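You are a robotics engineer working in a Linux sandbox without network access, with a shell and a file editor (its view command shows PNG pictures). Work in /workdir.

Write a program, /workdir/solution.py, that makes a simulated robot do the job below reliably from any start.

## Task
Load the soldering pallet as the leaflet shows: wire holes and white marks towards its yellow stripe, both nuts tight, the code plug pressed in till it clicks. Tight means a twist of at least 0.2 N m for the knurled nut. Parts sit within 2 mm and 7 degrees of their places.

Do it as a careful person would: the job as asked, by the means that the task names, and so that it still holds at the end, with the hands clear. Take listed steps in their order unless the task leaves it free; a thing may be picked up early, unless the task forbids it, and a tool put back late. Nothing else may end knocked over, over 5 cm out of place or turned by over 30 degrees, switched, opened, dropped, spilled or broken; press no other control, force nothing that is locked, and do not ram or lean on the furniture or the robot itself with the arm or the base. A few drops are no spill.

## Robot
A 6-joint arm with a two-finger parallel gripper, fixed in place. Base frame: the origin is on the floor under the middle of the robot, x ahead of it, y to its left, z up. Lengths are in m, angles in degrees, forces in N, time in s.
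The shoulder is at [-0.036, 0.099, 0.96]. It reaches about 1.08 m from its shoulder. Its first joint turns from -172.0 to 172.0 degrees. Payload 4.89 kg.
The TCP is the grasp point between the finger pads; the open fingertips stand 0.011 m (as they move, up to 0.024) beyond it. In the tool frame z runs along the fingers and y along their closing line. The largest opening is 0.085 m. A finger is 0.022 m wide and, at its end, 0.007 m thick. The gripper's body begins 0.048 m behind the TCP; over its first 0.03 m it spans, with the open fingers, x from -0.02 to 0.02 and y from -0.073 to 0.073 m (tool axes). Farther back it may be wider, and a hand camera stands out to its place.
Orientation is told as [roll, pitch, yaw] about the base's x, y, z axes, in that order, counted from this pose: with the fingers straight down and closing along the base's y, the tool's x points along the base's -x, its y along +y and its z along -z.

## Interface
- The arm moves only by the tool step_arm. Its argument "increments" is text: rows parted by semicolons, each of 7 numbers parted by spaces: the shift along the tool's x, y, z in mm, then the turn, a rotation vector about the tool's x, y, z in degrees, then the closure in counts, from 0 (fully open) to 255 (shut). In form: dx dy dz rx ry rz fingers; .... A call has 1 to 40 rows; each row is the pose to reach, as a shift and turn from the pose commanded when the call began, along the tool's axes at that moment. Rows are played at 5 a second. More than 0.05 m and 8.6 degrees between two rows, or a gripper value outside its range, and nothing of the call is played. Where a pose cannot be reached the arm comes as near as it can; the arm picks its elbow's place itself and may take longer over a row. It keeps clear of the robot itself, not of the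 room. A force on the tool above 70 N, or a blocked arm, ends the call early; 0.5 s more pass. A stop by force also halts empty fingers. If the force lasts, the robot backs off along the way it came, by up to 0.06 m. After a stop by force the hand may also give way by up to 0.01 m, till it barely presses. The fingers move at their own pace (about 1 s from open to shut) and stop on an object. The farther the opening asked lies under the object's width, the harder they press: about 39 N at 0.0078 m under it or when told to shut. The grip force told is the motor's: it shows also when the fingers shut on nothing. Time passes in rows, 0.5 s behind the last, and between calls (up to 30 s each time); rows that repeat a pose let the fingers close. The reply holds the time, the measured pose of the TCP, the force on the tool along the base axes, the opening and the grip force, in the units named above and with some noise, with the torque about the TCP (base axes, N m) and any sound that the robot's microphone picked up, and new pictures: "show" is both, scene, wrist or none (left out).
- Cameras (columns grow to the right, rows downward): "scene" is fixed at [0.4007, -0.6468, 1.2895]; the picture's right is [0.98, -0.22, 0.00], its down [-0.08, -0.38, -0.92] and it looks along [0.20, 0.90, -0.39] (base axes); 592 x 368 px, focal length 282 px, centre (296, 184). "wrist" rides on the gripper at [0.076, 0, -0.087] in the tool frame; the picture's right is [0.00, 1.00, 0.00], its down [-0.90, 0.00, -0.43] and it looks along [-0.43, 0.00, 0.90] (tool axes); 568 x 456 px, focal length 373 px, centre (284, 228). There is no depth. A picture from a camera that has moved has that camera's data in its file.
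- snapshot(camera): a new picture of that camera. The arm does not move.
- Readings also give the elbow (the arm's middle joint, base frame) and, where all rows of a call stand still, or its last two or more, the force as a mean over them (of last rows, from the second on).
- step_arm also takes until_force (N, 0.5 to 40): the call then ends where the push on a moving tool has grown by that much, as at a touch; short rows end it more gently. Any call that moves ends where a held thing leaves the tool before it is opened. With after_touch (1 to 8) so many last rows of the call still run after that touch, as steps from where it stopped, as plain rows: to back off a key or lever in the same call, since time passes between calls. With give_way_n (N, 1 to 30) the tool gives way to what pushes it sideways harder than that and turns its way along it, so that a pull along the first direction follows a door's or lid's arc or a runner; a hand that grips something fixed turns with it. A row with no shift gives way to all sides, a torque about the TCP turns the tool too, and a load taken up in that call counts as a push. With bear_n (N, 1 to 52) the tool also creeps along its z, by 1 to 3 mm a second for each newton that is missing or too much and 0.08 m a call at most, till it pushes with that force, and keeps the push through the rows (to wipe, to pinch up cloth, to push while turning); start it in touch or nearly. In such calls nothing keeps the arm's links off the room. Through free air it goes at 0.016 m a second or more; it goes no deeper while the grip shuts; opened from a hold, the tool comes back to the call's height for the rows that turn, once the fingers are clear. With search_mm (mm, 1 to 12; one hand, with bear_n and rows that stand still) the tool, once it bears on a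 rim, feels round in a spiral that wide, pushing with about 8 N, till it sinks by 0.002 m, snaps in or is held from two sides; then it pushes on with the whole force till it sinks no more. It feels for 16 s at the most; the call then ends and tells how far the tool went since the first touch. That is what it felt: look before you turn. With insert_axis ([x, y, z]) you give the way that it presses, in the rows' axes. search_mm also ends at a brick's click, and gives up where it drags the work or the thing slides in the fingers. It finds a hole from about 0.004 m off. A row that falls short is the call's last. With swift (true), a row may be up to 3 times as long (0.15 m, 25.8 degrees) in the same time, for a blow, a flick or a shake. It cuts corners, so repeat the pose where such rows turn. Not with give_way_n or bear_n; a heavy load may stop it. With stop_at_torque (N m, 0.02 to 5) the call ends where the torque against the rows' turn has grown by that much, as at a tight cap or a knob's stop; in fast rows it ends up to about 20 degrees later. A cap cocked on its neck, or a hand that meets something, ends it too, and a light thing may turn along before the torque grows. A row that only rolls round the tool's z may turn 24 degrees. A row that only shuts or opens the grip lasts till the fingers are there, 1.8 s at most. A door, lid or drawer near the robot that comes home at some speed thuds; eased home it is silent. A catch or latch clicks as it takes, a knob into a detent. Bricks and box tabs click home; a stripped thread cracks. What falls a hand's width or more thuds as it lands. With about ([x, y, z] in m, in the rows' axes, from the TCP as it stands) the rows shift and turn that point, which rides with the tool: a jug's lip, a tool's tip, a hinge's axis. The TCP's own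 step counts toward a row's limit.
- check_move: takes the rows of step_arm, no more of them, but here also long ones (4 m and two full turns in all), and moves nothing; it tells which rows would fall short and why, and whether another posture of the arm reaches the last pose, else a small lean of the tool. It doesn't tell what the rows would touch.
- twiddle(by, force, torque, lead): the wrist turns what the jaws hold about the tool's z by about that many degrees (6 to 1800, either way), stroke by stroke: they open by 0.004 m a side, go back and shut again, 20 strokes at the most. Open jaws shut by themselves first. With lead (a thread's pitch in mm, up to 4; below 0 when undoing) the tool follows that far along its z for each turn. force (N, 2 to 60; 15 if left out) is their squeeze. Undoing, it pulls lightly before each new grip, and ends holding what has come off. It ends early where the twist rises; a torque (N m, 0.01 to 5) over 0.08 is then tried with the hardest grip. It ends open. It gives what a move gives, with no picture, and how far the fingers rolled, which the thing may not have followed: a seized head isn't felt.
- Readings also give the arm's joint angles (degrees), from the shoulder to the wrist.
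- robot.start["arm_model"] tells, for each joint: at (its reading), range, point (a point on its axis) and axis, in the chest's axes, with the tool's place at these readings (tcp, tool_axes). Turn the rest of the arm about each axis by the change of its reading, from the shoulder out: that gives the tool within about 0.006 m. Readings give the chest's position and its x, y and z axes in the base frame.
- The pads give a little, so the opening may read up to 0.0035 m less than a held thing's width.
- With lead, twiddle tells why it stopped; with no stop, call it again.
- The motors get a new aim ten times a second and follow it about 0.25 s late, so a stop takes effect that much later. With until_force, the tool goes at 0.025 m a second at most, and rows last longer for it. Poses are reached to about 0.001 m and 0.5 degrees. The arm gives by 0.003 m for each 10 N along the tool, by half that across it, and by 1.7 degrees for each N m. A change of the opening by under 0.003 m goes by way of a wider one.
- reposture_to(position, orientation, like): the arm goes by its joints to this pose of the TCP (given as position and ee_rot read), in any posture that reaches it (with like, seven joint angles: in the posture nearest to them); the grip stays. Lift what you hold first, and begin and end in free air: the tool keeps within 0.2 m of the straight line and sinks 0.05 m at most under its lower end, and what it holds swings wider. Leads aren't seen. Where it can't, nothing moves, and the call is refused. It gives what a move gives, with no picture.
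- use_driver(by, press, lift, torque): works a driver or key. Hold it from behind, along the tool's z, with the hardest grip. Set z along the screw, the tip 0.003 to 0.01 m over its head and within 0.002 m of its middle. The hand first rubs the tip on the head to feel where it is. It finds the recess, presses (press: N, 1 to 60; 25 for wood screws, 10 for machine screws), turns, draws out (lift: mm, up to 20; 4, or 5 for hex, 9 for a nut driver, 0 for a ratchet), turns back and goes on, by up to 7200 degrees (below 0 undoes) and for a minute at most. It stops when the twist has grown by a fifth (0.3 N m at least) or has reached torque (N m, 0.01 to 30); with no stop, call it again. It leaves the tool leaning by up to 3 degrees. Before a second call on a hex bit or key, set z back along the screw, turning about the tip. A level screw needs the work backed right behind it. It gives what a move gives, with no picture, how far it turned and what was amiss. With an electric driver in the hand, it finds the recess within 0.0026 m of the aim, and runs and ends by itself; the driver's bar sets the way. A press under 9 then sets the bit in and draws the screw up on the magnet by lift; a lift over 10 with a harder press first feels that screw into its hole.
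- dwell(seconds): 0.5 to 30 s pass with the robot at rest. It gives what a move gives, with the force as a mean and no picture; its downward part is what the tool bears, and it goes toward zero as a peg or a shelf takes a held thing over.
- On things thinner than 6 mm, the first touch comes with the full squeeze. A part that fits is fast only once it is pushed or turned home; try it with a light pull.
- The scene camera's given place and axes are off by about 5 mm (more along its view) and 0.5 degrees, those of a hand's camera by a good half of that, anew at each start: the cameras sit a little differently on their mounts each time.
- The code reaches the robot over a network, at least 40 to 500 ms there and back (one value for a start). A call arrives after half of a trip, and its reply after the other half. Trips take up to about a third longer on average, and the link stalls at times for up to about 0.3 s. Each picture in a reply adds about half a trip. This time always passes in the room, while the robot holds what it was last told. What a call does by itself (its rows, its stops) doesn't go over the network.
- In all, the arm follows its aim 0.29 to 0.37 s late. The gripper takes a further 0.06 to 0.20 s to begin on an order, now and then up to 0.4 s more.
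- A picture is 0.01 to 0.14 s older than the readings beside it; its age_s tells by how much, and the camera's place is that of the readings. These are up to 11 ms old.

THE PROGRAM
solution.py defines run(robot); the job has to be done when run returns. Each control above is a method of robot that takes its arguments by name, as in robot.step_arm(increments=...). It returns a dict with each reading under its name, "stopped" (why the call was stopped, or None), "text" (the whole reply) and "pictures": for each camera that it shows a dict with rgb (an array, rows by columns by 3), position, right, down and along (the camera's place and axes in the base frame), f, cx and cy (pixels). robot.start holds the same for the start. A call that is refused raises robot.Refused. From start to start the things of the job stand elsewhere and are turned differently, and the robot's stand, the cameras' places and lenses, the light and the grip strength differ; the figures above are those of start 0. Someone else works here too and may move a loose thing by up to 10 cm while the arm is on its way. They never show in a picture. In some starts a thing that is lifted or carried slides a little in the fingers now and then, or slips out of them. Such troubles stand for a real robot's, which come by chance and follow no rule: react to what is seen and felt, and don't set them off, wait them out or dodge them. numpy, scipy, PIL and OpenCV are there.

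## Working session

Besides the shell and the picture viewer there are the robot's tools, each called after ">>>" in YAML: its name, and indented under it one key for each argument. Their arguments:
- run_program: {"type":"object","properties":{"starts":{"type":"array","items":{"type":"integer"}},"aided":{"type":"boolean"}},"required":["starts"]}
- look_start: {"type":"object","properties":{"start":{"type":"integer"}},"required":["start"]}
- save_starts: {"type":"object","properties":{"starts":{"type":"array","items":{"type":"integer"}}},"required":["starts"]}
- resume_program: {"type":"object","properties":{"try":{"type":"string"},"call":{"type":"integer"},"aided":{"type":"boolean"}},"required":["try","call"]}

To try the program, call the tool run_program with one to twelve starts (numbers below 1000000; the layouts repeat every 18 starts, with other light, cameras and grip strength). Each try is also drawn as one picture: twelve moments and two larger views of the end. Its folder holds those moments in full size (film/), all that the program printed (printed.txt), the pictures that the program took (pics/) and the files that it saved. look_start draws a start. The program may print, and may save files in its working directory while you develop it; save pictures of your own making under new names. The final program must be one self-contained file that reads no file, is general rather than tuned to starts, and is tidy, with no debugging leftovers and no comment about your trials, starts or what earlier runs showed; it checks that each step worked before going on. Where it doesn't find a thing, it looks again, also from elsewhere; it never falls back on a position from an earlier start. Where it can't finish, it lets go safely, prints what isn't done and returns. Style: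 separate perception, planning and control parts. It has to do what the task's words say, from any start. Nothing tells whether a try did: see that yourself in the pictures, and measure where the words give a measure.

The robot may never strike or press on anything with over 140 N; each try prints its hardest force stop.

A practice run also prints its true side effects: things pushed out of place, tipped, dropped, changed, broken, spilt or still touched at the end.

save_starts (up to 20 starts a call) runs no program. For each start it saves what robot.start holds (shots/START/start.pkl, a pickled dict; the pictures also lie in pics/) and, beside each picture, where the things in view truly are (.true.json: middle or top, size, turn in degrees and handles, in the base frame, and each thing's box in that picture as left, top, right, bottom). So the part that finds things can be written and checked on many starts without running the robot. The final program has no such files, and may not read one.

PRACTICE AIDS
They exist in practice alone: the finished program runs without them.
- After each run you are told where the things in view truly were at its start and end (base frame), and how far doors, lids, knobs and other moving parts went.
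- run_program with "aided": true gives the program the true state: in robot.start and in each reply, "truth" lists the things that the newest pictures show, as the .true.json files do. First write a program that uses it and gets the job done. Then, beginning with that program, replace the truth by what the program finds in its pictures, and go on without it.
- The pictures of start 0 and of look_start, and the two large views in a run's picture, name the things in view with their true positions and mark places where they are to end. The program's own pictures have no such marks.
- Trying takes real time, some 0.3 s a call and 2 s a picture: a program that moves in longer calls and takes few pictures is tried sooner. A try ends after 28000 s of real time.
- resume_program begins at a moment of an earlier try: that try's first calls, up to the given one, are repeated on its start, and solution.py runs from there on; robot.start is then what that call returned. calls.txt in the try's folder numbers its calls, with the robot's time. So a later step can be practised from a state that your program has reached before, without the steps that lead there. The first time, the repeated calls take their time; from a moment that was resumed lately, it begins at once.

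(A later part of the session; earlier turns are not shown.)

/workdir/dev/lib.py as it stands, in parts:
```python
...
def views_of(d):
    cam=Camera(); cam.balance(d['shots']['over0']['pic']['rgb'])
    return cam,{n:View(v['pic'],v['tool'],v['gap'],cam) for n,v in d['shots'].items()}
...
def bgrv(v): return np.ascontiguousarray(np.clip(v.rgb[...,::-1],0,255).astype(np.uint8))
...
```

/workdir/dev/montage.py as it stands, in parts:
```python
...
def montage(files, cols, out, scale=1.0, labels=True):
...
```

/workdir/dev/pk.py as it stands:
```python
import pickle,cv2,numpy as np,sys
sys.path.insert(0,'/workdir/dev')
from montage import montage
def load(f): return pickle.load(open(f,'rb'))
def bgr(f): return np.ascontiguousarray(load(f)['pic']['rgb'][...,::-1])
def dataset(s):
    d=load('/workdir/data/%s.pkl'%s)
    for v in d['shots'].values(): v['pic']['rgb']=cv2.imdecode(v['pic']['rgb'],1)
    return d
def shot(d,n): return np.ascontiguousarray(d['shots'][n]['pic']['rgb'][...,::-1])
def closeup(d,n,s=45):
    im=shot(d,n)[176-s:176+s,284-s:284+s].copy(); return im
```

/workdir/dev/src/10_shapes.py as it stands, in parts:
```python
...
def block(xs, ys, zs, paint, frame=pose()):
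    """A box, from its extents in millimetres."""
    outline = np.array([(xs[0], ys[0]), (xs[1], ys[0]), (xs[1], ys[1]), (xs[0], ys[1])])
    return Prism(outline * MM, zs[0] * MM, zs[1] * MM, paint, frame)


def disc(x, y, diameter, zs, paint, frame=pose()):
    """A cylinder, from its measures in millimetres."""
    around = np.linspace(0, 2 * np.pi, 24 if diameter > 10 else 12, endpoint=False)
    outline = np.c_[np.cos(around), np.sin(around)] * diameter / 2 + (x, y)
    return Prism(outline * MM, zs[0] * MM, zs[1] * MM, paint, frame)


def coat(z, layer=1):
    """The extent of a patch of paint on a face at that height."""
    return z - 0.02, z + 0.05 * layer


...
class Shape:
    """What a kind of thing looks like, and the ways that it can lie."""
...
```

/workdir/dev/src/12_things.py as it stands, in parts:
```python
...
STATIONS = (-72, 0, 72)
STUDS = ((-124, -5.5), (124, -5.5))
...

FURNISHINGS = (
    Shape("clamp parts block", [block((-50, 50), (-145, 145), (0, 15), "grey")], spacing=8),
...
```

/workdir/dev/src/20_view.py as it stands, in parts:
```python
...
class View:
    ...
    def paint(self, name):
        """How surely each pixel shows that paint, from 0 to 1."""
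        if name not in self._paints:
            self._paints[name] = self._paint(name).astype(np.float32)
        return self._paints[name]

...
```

View /workdir/view/a.png

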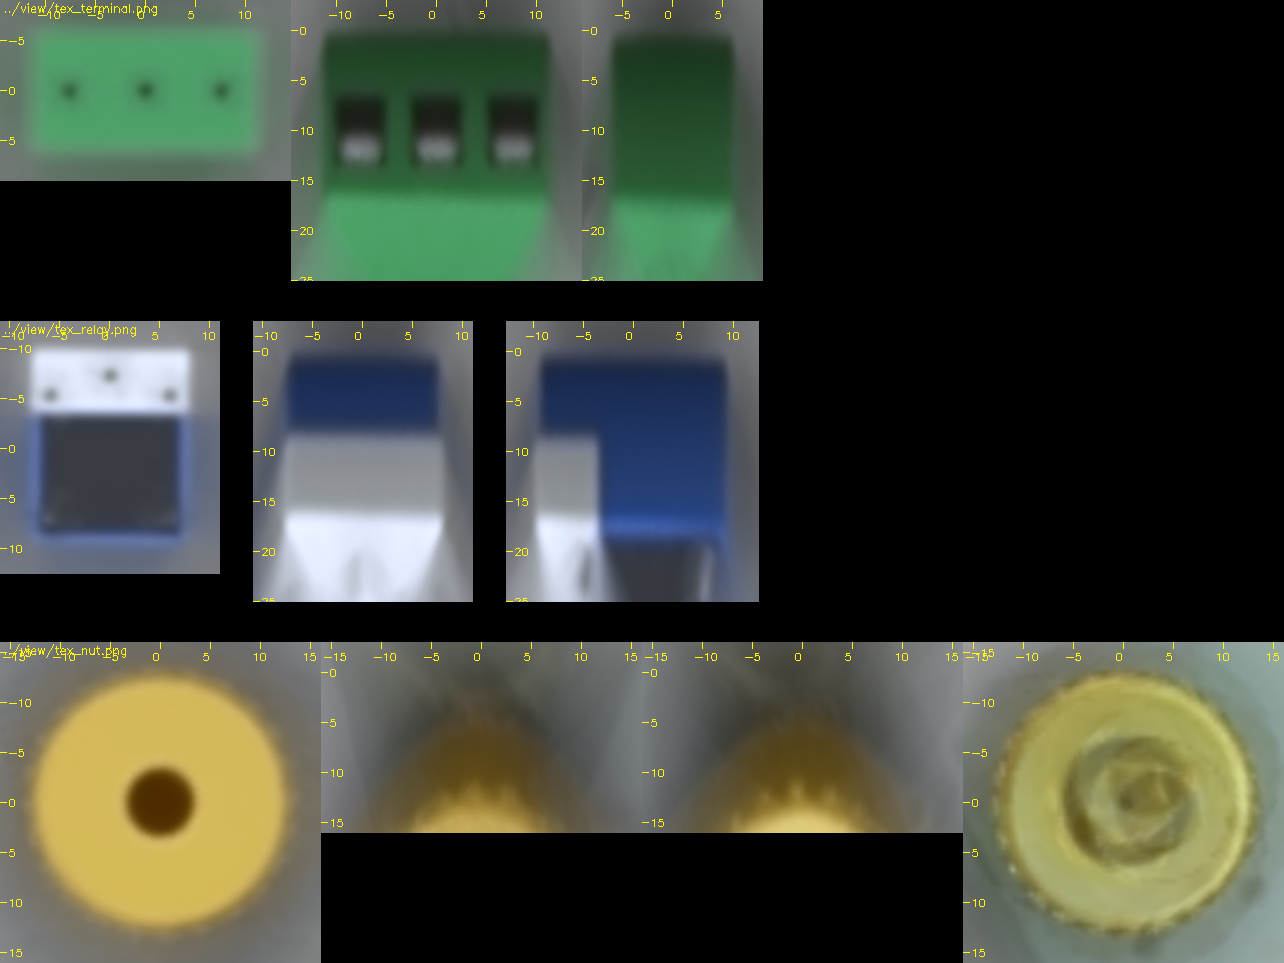

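View /workdir/view/tex_board.png

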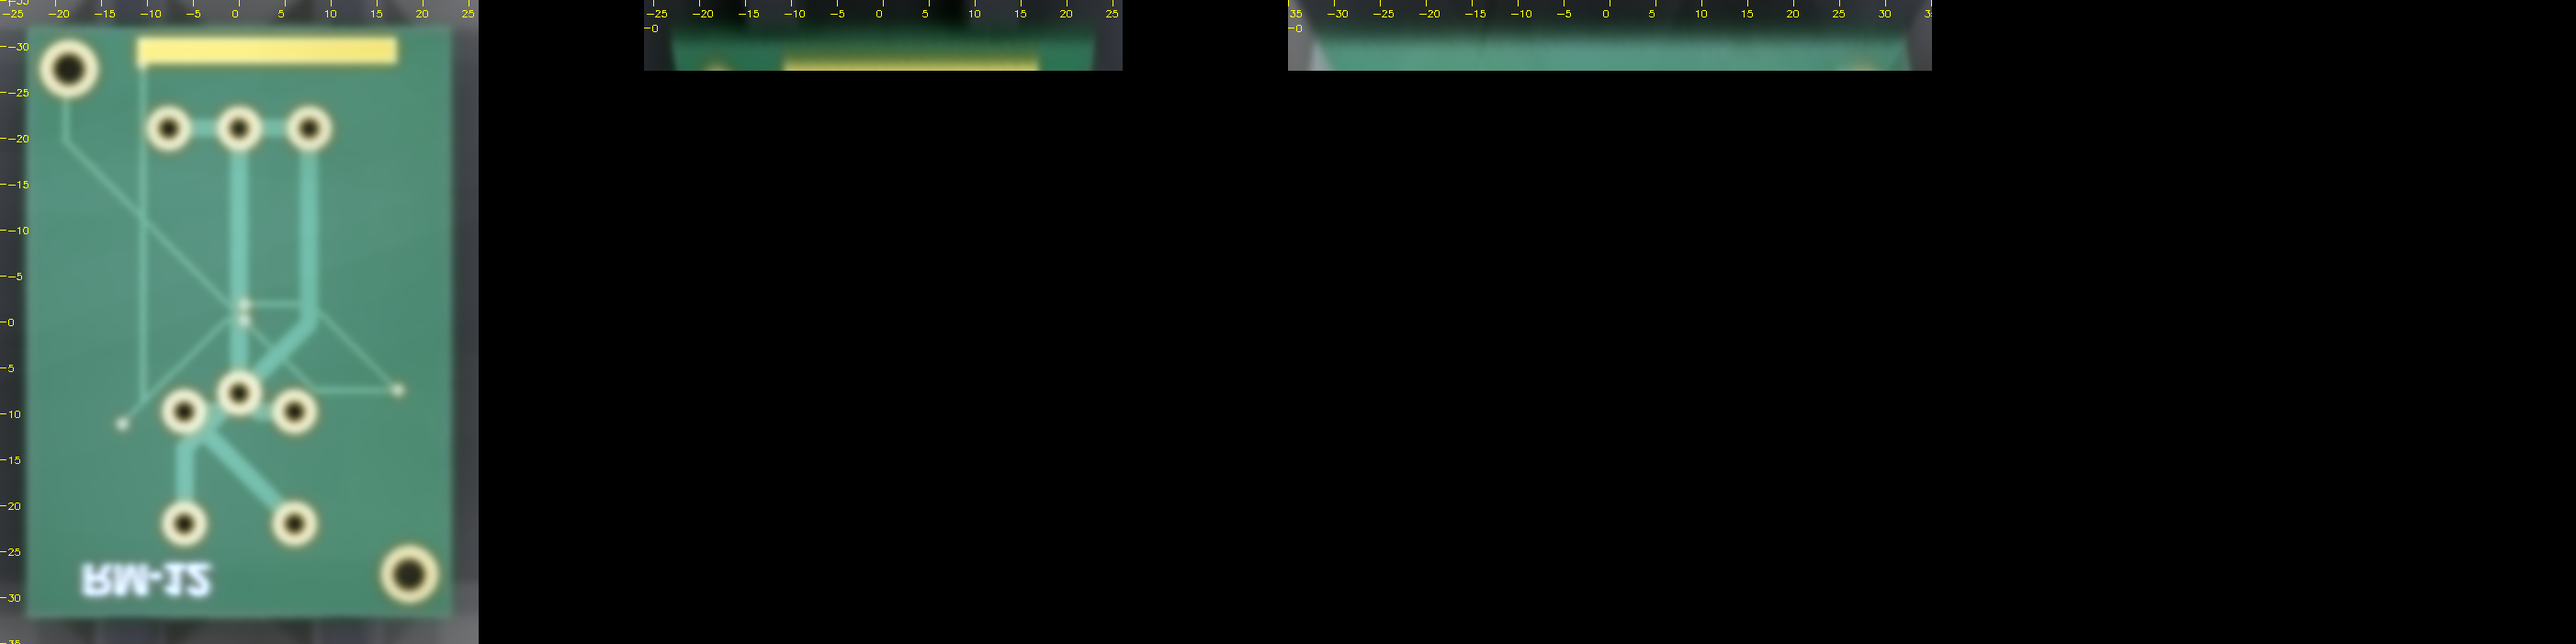

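```bash
cd /workdir/dev && python3 - <<'E'
import pickle,numpy as np
t=pickle.load(open('../data/pal_tex.pkl','rb'))[20].mean(-1)
ys=-55+.15*np.arange(t.shape[0]); xs=-145+.15*np.arange(t.shape[1])
for x0 in (-72,0,72):
    p=t[:,np.abs(xs-x0)<4].mean(1); g=np.gradient(p)
    print(x0,[(round(ys[i],2),round(g[i],2)) for i in range(1,len(g)-1) if abs(g[i])>.35 and abs(g[i])>=abs(g[i-1]) and abs(g[i])>abs(g[i+1]) and -35<ys[i]<35])
for y0 in (-19,14):
    p=t[np.abs(ys-y0)<3].mean(0); g=np.gradient(p)
    print(y0,[(round(xs[i],2),round(g[i],2)) for i in range(1,len(g)-1) if abs(g[i])>.35 and abs(g[i])>=abs(g[i-1]) and abs(g[i])>abs(g[i+1]) and -16<xs[i]<16])
E
python3 - <<'E'
p='/workdir/dev/src/12_things.py'; s=open(p).read()
a=s.index('STUDS ='); b=s.index('FURNISHINGS')
s=s[:a]+'''STUDS = ((-124, -5), (124, -5))
SOCKET = (122, 38)
BOX_RESTS = (Z, X, -X, Y, -Y, -Z)

PALLET = Shape("pallet", [
    block((-142, 142), (-52, 52), (8, 20), "brown"),
    block((-142, 142), (-52, 52), (0, 8), "grey"),
    block((-95.1, 95.1), (-48.6, -41.4), coat(20), "gold"),
    disc(*SOCKET, 16, coat(20), "red"), disc(*SOCKET, 8.4, coat(20, 2), "hole"),
    *[block((x - 7.2, x + 7.2), (0.5, 3.5), coat(20), "white") for x in STATIONS],
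    *[disc(x + dx, y, 6.3, (20, 31), "metal")
      for x, dx, y in product(STATIONS, (-18.5, 18.5), (-27.5, 27.5))],
    *[disc(x + side * 18.5, side * 27.5, 3, (31, 40), "pin")
      for x, side in product(STATIONS, (-1, 1))],
    *[disc(*stud, 12, (20, 32.8), "metal") for stud in STUDS],
    *[disc(*stud, 5.6, (32.8, 52), "metal") for stud in STUDS]], spacing=5)

TERMINAL = Shape("screw terminal", [
    block((-11.35, 11.35), (-6, 6), (0, 16.6), "green"),
    *[block((x - 2.5, x + 2.5), (6.5, 13.5), coat(6), "bore", FRONT) for x in (-7.6, 0, 7.6)],
    *[disc(x, 0, 5.5, coat(0), "bore", UNDER) for x in (-7.6, 0, 7.6)],
    *[block((x - 0.5, x + 0.5), (-0.5, 0.5), (16.6, 22), "pin") for x in (-7.6, 0, 7.6)]],
    spacing=2, rests=BOX_RESTS)

RELAY = Shape("relay", [
    block((-7.6, 7.6), (-9.4, 9.4), (0, 16.4), "blue"),
    block((-7.8, 7.8), (-9.7, -3.45), (8.5, 16.7), "white"),
    block((-6.85, 6.85), (-3.5, 8.6), coat(16.4), "black"),
    *[block((x - 0.5, x + 0.5), (y - 0.5, y + 0.5), (16.4, 22), "pin")
      for x, y in ((-6, 7.1), (6, 7.1), (-6, -5.1), (6, -5.1), (0, -7.1))]],
    spacing=2, rests=BOX_RESTS)

BOARD_HOLES = ((-18.5, -27.5, 6.5, 3.3), (18.5, 27.5, 6.5, 3.3), *[
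    (x, y, 5, 2.2) for x, y in ((-7.6, -21), (0, -21), (7.6, -21), (-6, 21.95), (6, 21.95),
                                (-6, 9.75), (6, 9.75), (0, 7.75))])
BOARD = Shape("board", [
    block((-23.1, 23.1), (-32.1, 32.1), (0, 1.6), "green"),
    block((-11.15, 17.2), (-31, -28.05), coat(1.6), "gold"),
    *[disc(x, y, ring, coat(1.6), "gold") for x, y, ring, _ in BOARD_HOLES],
    *[disc(x, y, hole, coat(1.6, 2), "hole") for x, y, _, hole in BOARD_HOLES],
    *[disc(x, -y, hole, coat(0), "hole", UNDER) for x, y, _, hole in BOARD_HOLES]],
    spacing=3, rests=(Z, -Z))

BAR = Shape("clamp bar", [
    block((-136, 136), (-9, 9), (2, 12), "metal"),
    *[block((x - 15, x + 15), (-7, 7), (0, 2), "red") for x in STATIONS],
    *[disc(x, 0, 7, coat(12), "hole") for x in (-124, 124)],
    *[disc(x, 0, 7, coat(-2), "hole", UNDER) for x in (-124, 124)]],
    spacing=4, rests=(Z, Y, -Y, -Z))

NUT = Shape("knurled nut", [
    disc(0, 0, 26, (4.8, 12.7), "gold"), disc(0, 0, 13.7, (0, 4.8), "gold"),
    disc(0, 0, 6.7, coat(12.7), "hole"), disc(0, 0, 7.4, coat(0), "hole", UNDER)],
    spacing=2, rests=(Z, X, -Z), round_=True)

PLUG = Shape("code plug", [disc(0, 0, 14.7, (11.5, 33.3), "red"), disc(0, 0, 5.8, (0, 11.5), "pin")],
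             spacing=2, rests=(Z, X, -Z), round_=True)

'''+s[b:]
open(p,'w').write(s)
E
export OMP_NUM_THREADS=1 OPENBLAS_NUM_THREADS=1; python3 t_cal.py | cut -c1-50 | tr '\n' ' '; (python3 t_parts.py terminal; python3 t_parts.py nut) > /tmp/a.txt 2>&1 & (python3 t_parts.py relay; python3 t_parts.py bar) > /tmp/b.txt 2>&1; wait; cat /tmp/a.txt /tmp/b.txt | cut -c1-110
```

```text
-72 [(np.float64(-28.9), np.float32(-3.97)), (np.float64(-27.4), np.float32(-1.69)), (np.float64(-25.3), np.float32(0.86)), (np.float64(-15.7), np.float32(0.51)), (np.float64(-14.65), np.float32(0.54)), (np.float64(-13.3), np.float32(2.37)), (np.float64(0.5), np.float32(16.11)), (np.float64(3.2), np.float32(-15.63)), (np.float64(6.8), np.float32(0.61)), (np.float64(7.7), np.float32(0.65)), (np.float64(18.05), np.float32(-0.38)), (np.float64(23.15), np.float32(0.54)), (np.float64(24.65), np.float32(1.66)), (np.float64(25.85), np.float32(1.41)), (np.float64(29.3), np.float32(0.4)), (np.float64(31.25), np.float32(-0.4))]
0 [(np.float64(-28.75), np.float32(-4.13)), (np.float64(-27.4), np.float32(-1.2)), (np.float64(-25.45), np.float32(0.88)), (np.float64(-23.95), np.float32(0.61)), (np.float64(-19.9), np.float32(-0.43)), (np.float64(-15.7), np.float32(0.76)), (np.float64(-13.3), np.float32(2.28)), (np.float64(0.5), np.float32(15.57)), (np.float64(3.2), np.float32(-15.52)), (np.float64(6.65), np.float32(0.57)), (np.float64(8.3), np.float32(0.6)), (np.float64(18.05), np.float32(-0.36)), (np.float64(23.0), np.float32(0.63)), (np.float64(24.5), np.float32(1.4)), (np.float64(25.85), np.float32(1.53))]
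72 [(np.float64(-28.75), np.float32(-4.18)), (np.float64(-27.4), np.float32(-1.44)), (np.float64(-25.3), np.float32(1.05)), (np.float64(-23.35), np.float32(0.63)), (np.float64(-19.9), np.float32(-0.58)), (np.float64(-15.85), np.float32(1.18)), (np.float64(-13.3), np.float32(2.3)), (np.float64(0.5), np.float32(17.07)), (np.float64(3.2), np.float32(-16.36)), (np.float64(6.65), np.float32(0.75)), (np.float64(7.85), np.float32(0.63)), (np.float64(18.05), np.float32(-0.46)), (np.float64(23.0), np.float32(0.91)), (np.float64(24.5), np.float32(1.75)), (np.float64(25.85), np.float32(1.18))]
-19 [(np.float64(-13.0), np.float32(-1.8)), (np.float64(-10.9), np.float32(-0.92)), (np.float64(-7.45), np.float32(0.55)), (np.float64(7.4), np.float32(-1.0)), (np.float64(11.0), np.float32(0.62)), (np.float64(12.95), np.float32(3.01))]
14 [(np.float64(-9.25), np.float32(-1.8)), (np.float64(-7.3), np.float32(-0.88)), (np.float64(-3.85), np.float32(0.55)), (np.float64(3.8), np.float32(-1.01)), (np.float64(5.15), np.float32(-0.43)), (np.float64(7.4), np.float32(0.94)), (np.float64(9.2), np.float32(3.41))]
18 [625.03 384.97] -90.01 e0.87 a0.80 [ 1.3 -2.9   19 [725.   384.88] -89.98 e0.85 a0.75 [-2.2 -1.9 - 20 [524.93 484.9 ] -89.97 e0.88 a0.80 [ 0.3 -2.1 - 21 [624.82 434.93] -90.03 e0.86 a0.78 [-1.  -2.5 - 22 [625.02 434.97] -90.0 e0.89 a0.80 [ 4.4 -0.6 -5 23 [675.07 334.91] -90.0 e0.87 a0.79 [ 0.4 -2.1 -0 24 [575.02 434.93] -90.01 e0.89 a0.80 [ 0.2 -3.9 - 25 [724.98 334.91] -89.99 e0.87 a0.77 [ 1.2 -1.6 - 26 [724.92 484.94] -90.02 e0.89 a0.78 [-1.3 -3.5 - 27 [574.97 435.  ] -90.01 e0.89 a0.81 [-0.7 -0.6 - 28 [624.92 435.08] -90.03 e0.89 a0.80 [-4.2  0.  - 29 [675.06 334.93] -90.02 e0.86 a0.77 [-2.4 -0.6   30 [574.96 284.93] -90.02 e0.88 a0.80 [ 1.9 -1.7   31 [625.   384.86] -90.01 e0.84 a0.75 [-1.3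  0.7 - 14 [675.01 284.97] -90.0 e0.88 a0.77 [1.7 2.  2.7] 33 [674.95 334.85] -90.03 e0.86 a0.77 [-0.2 -3.7 - 34 [675.04 384.97] -89.95 e0.84 a0.75 [ 2.7 -1.8   17 [724.9  434.88] -90.0 e0.87 a0.78 [ 1.2 -2.1  1 18 0 BAD [-0.9  1.9 -3. ] tilt 110.6/0 dyaw 179.2 e0.53 a0.81 marg 0.23 n3 0.9s
18 1 BAD [-1.3 -2.8 -3.6] tilt 110.4/0 dyaw 178.5 e0.51 a0.75 marg 0.20 n3 0.9s
19 0 BAD [-0.8 -1.9 -3.4] tilt 108.6/0 dyaw -179.2 e0.46 a0.79 marg 0.13 n3 0.7s
19 1 BAD [-1.2  2.2 -3.3] tilt 109.0/0 dyaw -175.4 e0.43 a0.71 marg 0.20 n3 0.8s
19 2 ok [-0.1  0.4 -0.5] tilt 25.0/25 dyaw -0.3 e0.85 a0.92 marg 0.04 n3 0.8s
20 0 BAD [-0.8  2.1 -2.6] tilt 109.4/0 dyaw 1.5 e0.53 a0.73 marg 0.03 n3 0.8s
20 1 BAD [-0.5 -2.3 -3.6] tilt 110.0/0 dyaw -1.7 e0.47 a0.75 marg 0.01 n3 0.8s
20 2 BAD [-1.   2.4 -2.6] tilt 109.9/0 dyaw -179.0 e0.68 a0.82 marg 0.14 n3 0.8s
21 1 BAD [-2.2 -0.3 -2.7] tilt 107.8/0 dyaw 180.0 e0.38 a0.64 marg 0.02 n3 0.8s
21 2 BAD [-0.7 -1.9 -3.7] tilt 108.9/0 dyaw 0.7 e0.51 a0.77 marg 0.07 n3 0.8s
22 0 BAD [ 1.3 -1.5 -4.4] tilt 107.8/0 dyaw 179.0 e0.48 a0.75 marg 0.09 n3 0.8s
22 1 BAD [-0.8 -2.4 -3.4] tilt 110.3/0 dyaw 178.2 e0.59 a0.76 marg 0.14 n3 0.8s
22 2 BAD [ 1.8  1.8 -3.7] tilt 110.8/0 dyaw 179.3 e0.44 a0.68 marg 0.08 n3 0.8s
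23 0 BAD [-3.1  0.8 -3.1] tilt 95.3/23 dyaw 1.1 e0.35 a0.64 marg 0.03 n3 0.8s
23 1 BAD [-0.7 -2.8 -2.7] tilt 108.7/0 dyaw 0.7 e0.57 a0.76 marg 0.07 n3 0.7s
23 2 BAD [-0.7 -2.3 -3.3] tilt 108.7/0 dyaw -0.1 e0.47 a0.71 marg 0.06 n3 0.8s
24 0 BAD [-2.9  0.2 -2.7] tilt 108.3/0 dyaw 179.3 e0.42 a0.64 marg 0.11 n3 0.8s
24 1 BAD [-1.4 -1.9 -2.9] tilt 108.6/0 dyaw 179.6 e0.64 a0.86 marg 0.05 n3 0.8s
24 2 BAD [ 2.5 -0.6 -3. ] tilt 111.3/0 dyaw -179.8 e0.64 a0.82 marg 0.06 n3 0.7s
25 0 BAD [ 2.3  0.9 -3.8] tilt 109.9/0 dyaw -179.5 e0.45 a0.60 marg 0.07 n3 0.8s
25 2 BAD [-2.9  1.2 -1.3] tilt 103.8/0 dyaw 179.5 e0.40 a0.76 marg 0.04 n3 0.8s
26 0 BAD [-2.5 -0.1 -3.5] tilt 109.3/0 dyaw 179.9 e0.52 a0.75 marg 0.10 n3 0.8s
26 2 BAD [-2.   4.5 -3.1] tilt 88.8/22 dyaw -1.2 e0.41 a0.70 marg 0.08 n3 0.8s
27 0 BAD [ 0.9  2.1 -3.1] tilt 109.7/0 dyaw -179.6 e0.45 a0.68 marg 0.05 n3 0.8s
27 1 BAD [ 2.1  0.1 -3. ] tilt 109.0/0 dyaw -1.5 e0.51 a0.72 marg 0.02 n3 0.7s
27 2 BAD [-3.   0.1 -2.7] tilt 108.8/0 dyaw -179.3 e0.45 a0.66 marg 0.06 n3 0.8s
28 0 BAD [-0.9 -1.9 -4.2] tilt 108.6/0 dyaw -179.0 e0.64 a0.86 marg 0.14 n3 0.8s
28 1 BAD [-2.   1.8 -3.6] tilt 108.7/0 dyaw 179.6 e0.58 a0.72 marg 0.17 n3 0.8s
28 2 BAD [-2.4 -1.3 -3.3] tilt 109.4/0 dyaw -177.3 e0.49 a0.69 marg 0.12 n3 0.9s
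29 0 BAD [-1.1  2.5 -2.8] tilt 111.8/0 dyaw -179.9 e0.60 a0.80 marg 0.24 n3 0.9s
29 1 BAD [-0.6 -2.7 -3.1] tilt 108.6/0 dyaw 0.6 e0.54 a0.75 marg 0.07 n3 0.9s
29 2 BAD [ 0.2 -3.1 -3. ] tilt 109.7/0 dyaw 178.1 e0.42 a0.71 marg 0.10 n3 0.9s
30 0 BAD [-3.1  1.4 -2.4] tilt 104.9/0 dyaw 178.5 e0.47 a0.71 marg 0.05 n3 0.8s
30 1 BAD [ 2.6  1.2 -3. ] tilt 111.9/0 dyaw 177.5 e0.43 a0.71 marg 0.13 n3 0.9s
30 2 BAD [-2.7  1.3 -2.7] tilt 109.4/0 dyaw 178.1 e0.45 a0.74 marg 0.11 n3 0.8s
31 0 BAD [ 3.2  2.8 -3.3] tilt 106.1/0 dyaw -179.7 e0.53 a0.66 marg 0.05 n3 0.8s
31 1 BAD [-2.7 -1.8 -2.3] tilt 109.5/0 dyaw 179.2 e0.38 a0.72 marg 0.01 n3 0.8s
31 2 BAD [-1.8  1.6 -3.5] tilt 114.6/0 dyaw 176.6 e0.40 a0.71 marg 0.11 n3 0.8s
14 0 ok [-0.3 -0.4  0.5] tilt 91.8/90 dyaw 0.1 e0.82 a0.90 marg 0.03 n3 0.8s
14 2 ok [-0.4  0.3 -0. ] tilt 91.2/90 dyaw -0.7 e0.82 a0.89 marg 0.02 n3 0.8s
33 0 BAD [ 2.   0.7 -3.1] tilt 110.2/0 dyaw 178.7 e0.37 a0.76 marg 0.20 n3 0.8s
33 1 BAD [-0.9  2.  -2.7] tilt 110.4/0 dyaw 1.0 e0.46 a0.75 marg 0.03 n3 0.8s
33 2 BAD [-1.2 -2.  -4.6] tilt 108.9/0 dyaw -179.9 e0.67 a0.88 marg 0.15 n3 0.8s
34 0 BAD [-0.3 -2.3 -3.1] tilt 110.3/0 dyaw 178.2 e0.33 a0.65 marg 0.09 n3 0.8s
34 1 BAD [-1.  -1.9 -3.1] tilt 109.1/0 dyaw 1.1 e0.54 a0.79 marg 0.10 n3 0.8s
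34 2 BAD [ 3.5  0.9 -2.2] tilt 106.6/0 dyaw 178.9 e0.45 a0.73 marg 0.09 n3 0.9s
17 0 BAD [-2.8  0.1 -3.7] tilt 109.5/0 dyaw -179.1 e0.44 a0.65 marg 0.01 n3 0.9s
17 1 BAD [ 1.   3.5 -3.4] tilt 108.9/0 dyaw 179.9 e0.51 a0.66 marg 0.01 n3 0.8s
17 2 BAD [-1.1  3.7 -2.1] tilt 99.9/0 dyaw -179.4 e0.51 a0.66 marg 0.06 n3 0.9s
median [-7.6000e-01  1.4000e-01 -3.0200e+00  1.0892e+02  6.1000e-01  5.1000e-01
  7.5000e-01  8.0000e-02] 
p90abs [  2.91   2.8    3.7  110.54 179.77   0.82   0.89   0.19] min [0.33 0.6  0.01] 54
18 0 BAD [ 0.4  1.  -1.2] tilt 12.2/0 dyaw 0.0 e0.49 a0.54 marg 0.05 n3 0.8s
18 1 BAD [-0.2 -0.2  0.9] tilt 177.5/180 dyaw 0.0 e0.81 a0.68 marg 0.23 n3 0.8s
19 1 ok [-0.2 -0.  -0.5] tilt 1.8/0 dyaw 0.0 e0.77 a0.61 marg 0.05 n3 0.8s
20 0 ok [-0.1  0.1  0.2] tilt 2.3/0 dyaw 0.0 e0.85 a0.96 marg 0.04 n3 0.6s
21 1 ok [ 0.  -0.3 -0.1] tilt 2.1/0 dyaw 0.0 e0.69 a0.84 marg 0.04 n3 0.7s
22 0 BAD [-0.1 -0.2 -0.1] tilt 2.6/0 dyaw 0.0 e0.84 a0.97 marg 0.04 n3 0.6s
22 1 ok [-0.1 -0.1  0.1] tilt 1.9/0 dyaw 0.0 e0.85 a0.88 marg 0.02 n3 0.6s
23 0 ok [-0.1  0.   0.2] tilt 2.4/0 dyaw 0.0 e0.89 a0.95 marg 0.04 n3 0.6s
23 1 ok [-0.2 -0.2 -0.1] tilt 1.7/0 dyaw 0.0 e0.82 a0.71 marg 0.04 n3 0.6s
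24 0 ok [-0.  0. -0.] tilt 1.7/0 dyaw 0.0 e0.85 a0.71 marg 0.05 n3 0.6s
25 0 ok [-0.  -0.1 -0.1] tilt 2.1/0 dyaw 0.0 e0.87 a0.94 marg 0.03 n3 0.6s
26 0 ok [ 0.4  0.  -0.7] tilt 40.3/42 dyaw 0.0 e0.84 a0.88 marg 0.04 n3 0.7s
26 1 ok [ 0.1 -0.5  0.3] tilt 2.0/0 dyaw 0.0 e0.84 a0.77 marg 0.04 n3 0.7s
27 1 ok [-0.2 -0.4 -0.3] tilt 32.4/33 dyaw 0.0 e0.85 a0.94 marg 0.03 n3 0.7s
28 0 ok [ 0.2  0.  -0.3] tilt 40.7/41 dyaw 0.0 e0.85 a0.90 marg 0.04 n3 0.7s
28 1 ok [ 0.2  0.5 -0.7] tilt 1.5/0 dyaw 0.0 e0.84 a0.93 marg 0.02 n3 0.7s
29 0 ok [ 0.1 -0.   0. ] tilt 1.8/0 dyaw 0.0 e0.81 a0.76 marg 0.01 n3 0.7s
29 1 BAD [-0.1 -0.1  0.3] tilt 2.6/0 dyaw 0.0 e0.81 a0.93 marg 0.04 n3 0.7s
30 0 BAD [0.4 0.  0.1] tilt 2.5/0 dyaw 0.0 e0.85 a0.92 marg 0.04 n3 0.7s
30 1 BAD [ 0.1 -0.1  0.1] tilt 2.8/0 dyaw 0.0 e0.88 a0.95 marg 0.04 n3 0.7s
31 0 ok [-0.1 -0.1 -0.1] tilt 1.9/0 dyaw 0.0 e0.82 a0.93 marg 0.04 n3 0.7s
31 1 ok [ 0.2 -0.   0.1] tilt 1.2/0 dyaw 0.0 e0.82 a0.75 marg 0.04 n3 0.7s
14 0 BAD [ 1.6  1.5 -0.5] tilt 42.5/0 dyaw 0.0 e0.45 a0.53 marg 0.02 n3 0.7s
14 1 ok [ 0.4 -0.2  0.2] tilt 1.6/0 dyaw 0.0 e0.81 a0.60 marg 0.05 n3 0.7s
33 0 BAD [ 4.3 -7.7 10.1] tilt 114.5/180 dyaw 0.0 e0.12 a-0.70 marg -0.17 n3 0.6s
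33 1 ok [ 0.  -0.2  0.3] tilt 1.3/0 dyaw 0.0 e0.71 a0.80 marg 0.04 n3 0.6s
34 0 BAD [0.1 0.1 0.1] tilt 2.7/0 dyaw 0.0 e0.83 a0.93 marg 0.04 n3 0.7s
34 1 ok [ 0.1 -0.1  0.2] tilt 0.4/0 dyaw 0.0 e0.83 a0.94 marg 0.04 n3 0.7s
17 0 ok [-0.  -0.2 -0.5] tilt 35.6/37 dyaw 0.0 e0.79 a0.90 marg 0.04 n3 0.8s
17 1 ok [-0.1  0.  -0.2] tilt 2.4/0 dyaw 0.0 e0.84 a0.76 marg 0.04 n3 0.8s
median [ 0.02 -0.12  0.04  1.86  0.    0.83  0.89  0.04] 
p90abs [0.41 0.53 0.81 2.76 0.   0.85 0.95 0.11] min [ 0.12 -0.7  -0.17] 36
20 0 BAD [-0.  -0.  -0.4] tilt 90.3/90 dyaw -75.8 e0.92 a0.79 marg 0.39 n3 1.1s
21 0 BAD [-0.5  0.5 -0.5] tilt 89.6/90 dyaw 129.9 e0.93 a0.81 marg 0.39 n3 1.1s
33 2 BAD [-0.5 -0.1 -0.2] tilt 90.2/90 dyaw 7.1 e0.87 a0.56 marg 0.43 n3 1.1s
34 1 BAD [-0.4  0.1  1.1] tilt 0.6/0 dyaw 1.2 e0.81 a0.52 marg 0.96 n3 1.1s
17 0 BAD [ 0.3 -0.9 -0.4] tilt 90.5/90 dyaw -111.9 e0.89 a0.67 marg 0.31 n3 1.3s
17 1 BAD [ 0.5  0.  -0.6] tilt 90.5/90 dyaw -72.2 e0.87 a0.78 marg 0.43 n3 1.3s
median [0.03 0.01 0.45 0.51 0.19 0.87 0.62 0.86] 
p90abs [0.49 0.54 0.74 0.83 1.76 0.93 0.73 0.99] min [0.74 0.23 0.31] 54
18 0 BAD [-3.  -1.5  4.9] tilt 38.3/0 dyaw -1.0 e0.49 a0.78 marg 0.05 n3 1.1s
19 0 BAD [-0.3 -2.3  2.8] tilt 76.2/90 dyaw 0.4 e0.37 a0.39 marg 0.21 n3 1.0s
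20 0 BAD [ 2.7 -1.7  7. ] tilt 39.3/0 dyaw -0.2 e0.50 a0.74 marg 0.10 n3 1.0s
21 0 BAD [-1.   1.9  6.8] tilt 39.2/4 dyaw 0.2 e0.46 a0.79 marg 0.00 n3 1.0s
22 0 BAD [-0.5 -0.8  5. ] tilt 39.1/0 dyaw 0.6 e0.51 a0.73 marg 0.08 n3 1.0s
23 0 BAD [ 1.5 -0.4  1.2] tilt 21.2/0 dyaw -0.4 e0.59 a0.79 marg 0.02 n3 1.0s
26 0 BAD [-1.3 -0.7  4.9] tilt 38.8/0 dyaw 0.2 e0.49 a0.69 marg 0.12 n3 1.1s
27 0 BAD [-1.4  1.3  6.8] tilt 39.0/0 dyaw 0.4 e0.52 a0.73 marg 0.05 n3 1.1s
28 0 BAD [-0.6 -0.2  2.1] tilt 43.5/4 dyaw 0.5 e0.62 a0.71 marg 0.02 n3 1.0s
29 0 BAD [-1.1 -0.6  4.7] tilt 38.8/0 dyaw 0.6 e0.41 a0.76 marg 0.10 n3 1.1s
30 0 BAD [-0.6 -1.2  4.5] tilt 74.9/0 dyaw 0.3 e0.38 a0.78 marg 0.04 n3 1.5s
31 0 BAD [ 0.2 -0.1  4.1] tilt 37.5/0 dyaw 0.3 e0.41 a0.79 marg 0.06 n3 1.3s
14 0 BAD [ 0.3 -1.   5.2] tilt 39.3/0 dyaw 0.7 e0.44 a0.81 marg 0.12 n3 1.3s
33 0 BAD [-0.1 -0.   3.4] tilt 38.1/0 dyaw 0.1 e0.46 a0.70 marg 0.04 n3 1.2s
34 0 BAD [-1.2 -0.   4.6] tilt 78.3/0 dyaw -0.2 e0.49 a0.76 marg 0.00 n3 1.1s
17 0 BAD [-2.9 -0.4 -1. ] tilt 92.0/63 dyaw 0.3 e0.39 a0.26 marg 0.19 n3 1.0s
median [-0.56 -0.37  4.55 38.56  0.24  0.49  0.73  0.07] 
p90abs [ 2.78  1.8   6.78 50.09  0.65  0.67  0.79  0.2 ] min [0.37 0.26 0.  ] 18
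```

```bash
cd /workdir/dev && cat > t_ev.py <<'E'
from lib import *
ims=[]
for s,n,paints in [(18,'terminal0_1',('green','bore','hole')),(19,'terminal0_2',('green','bore','hole')),(14,'terminal0_1',('green','bore','hole')),(14,'terminal1_0',('green','bore','hole')),(34,'terminal0_1',('green','bore','hole')),(34,'relay1_0',('blue','black','white')),(19,'relay1_2',('blue','black','white')),(14,'nut0_2',('gold','hole','white')),(14,'nut0_0',('gold','hole','white')),(18,'nut1_1',('gold','hole','white')),(18,'nut0_2',('gold','hole','green')),(18,'board1_2',('gold','hole','green'))]:
    d=dataset(s); cam,V=views_of(d); v=V[n]; c=lambda im:im[176-45:176+45,284-45:284+45]
    ims+=[c(bgrv(v))]+[cv2.cvtColor((c(v.paint(p))*255).astype(np.uint8),cv2.COLOR_GRAY2BGR) for p in paints]
montage(ims,8,'/workdir/view/a.png',2.2)
E
python3 t_ev.py
```

```text
(no output)
```

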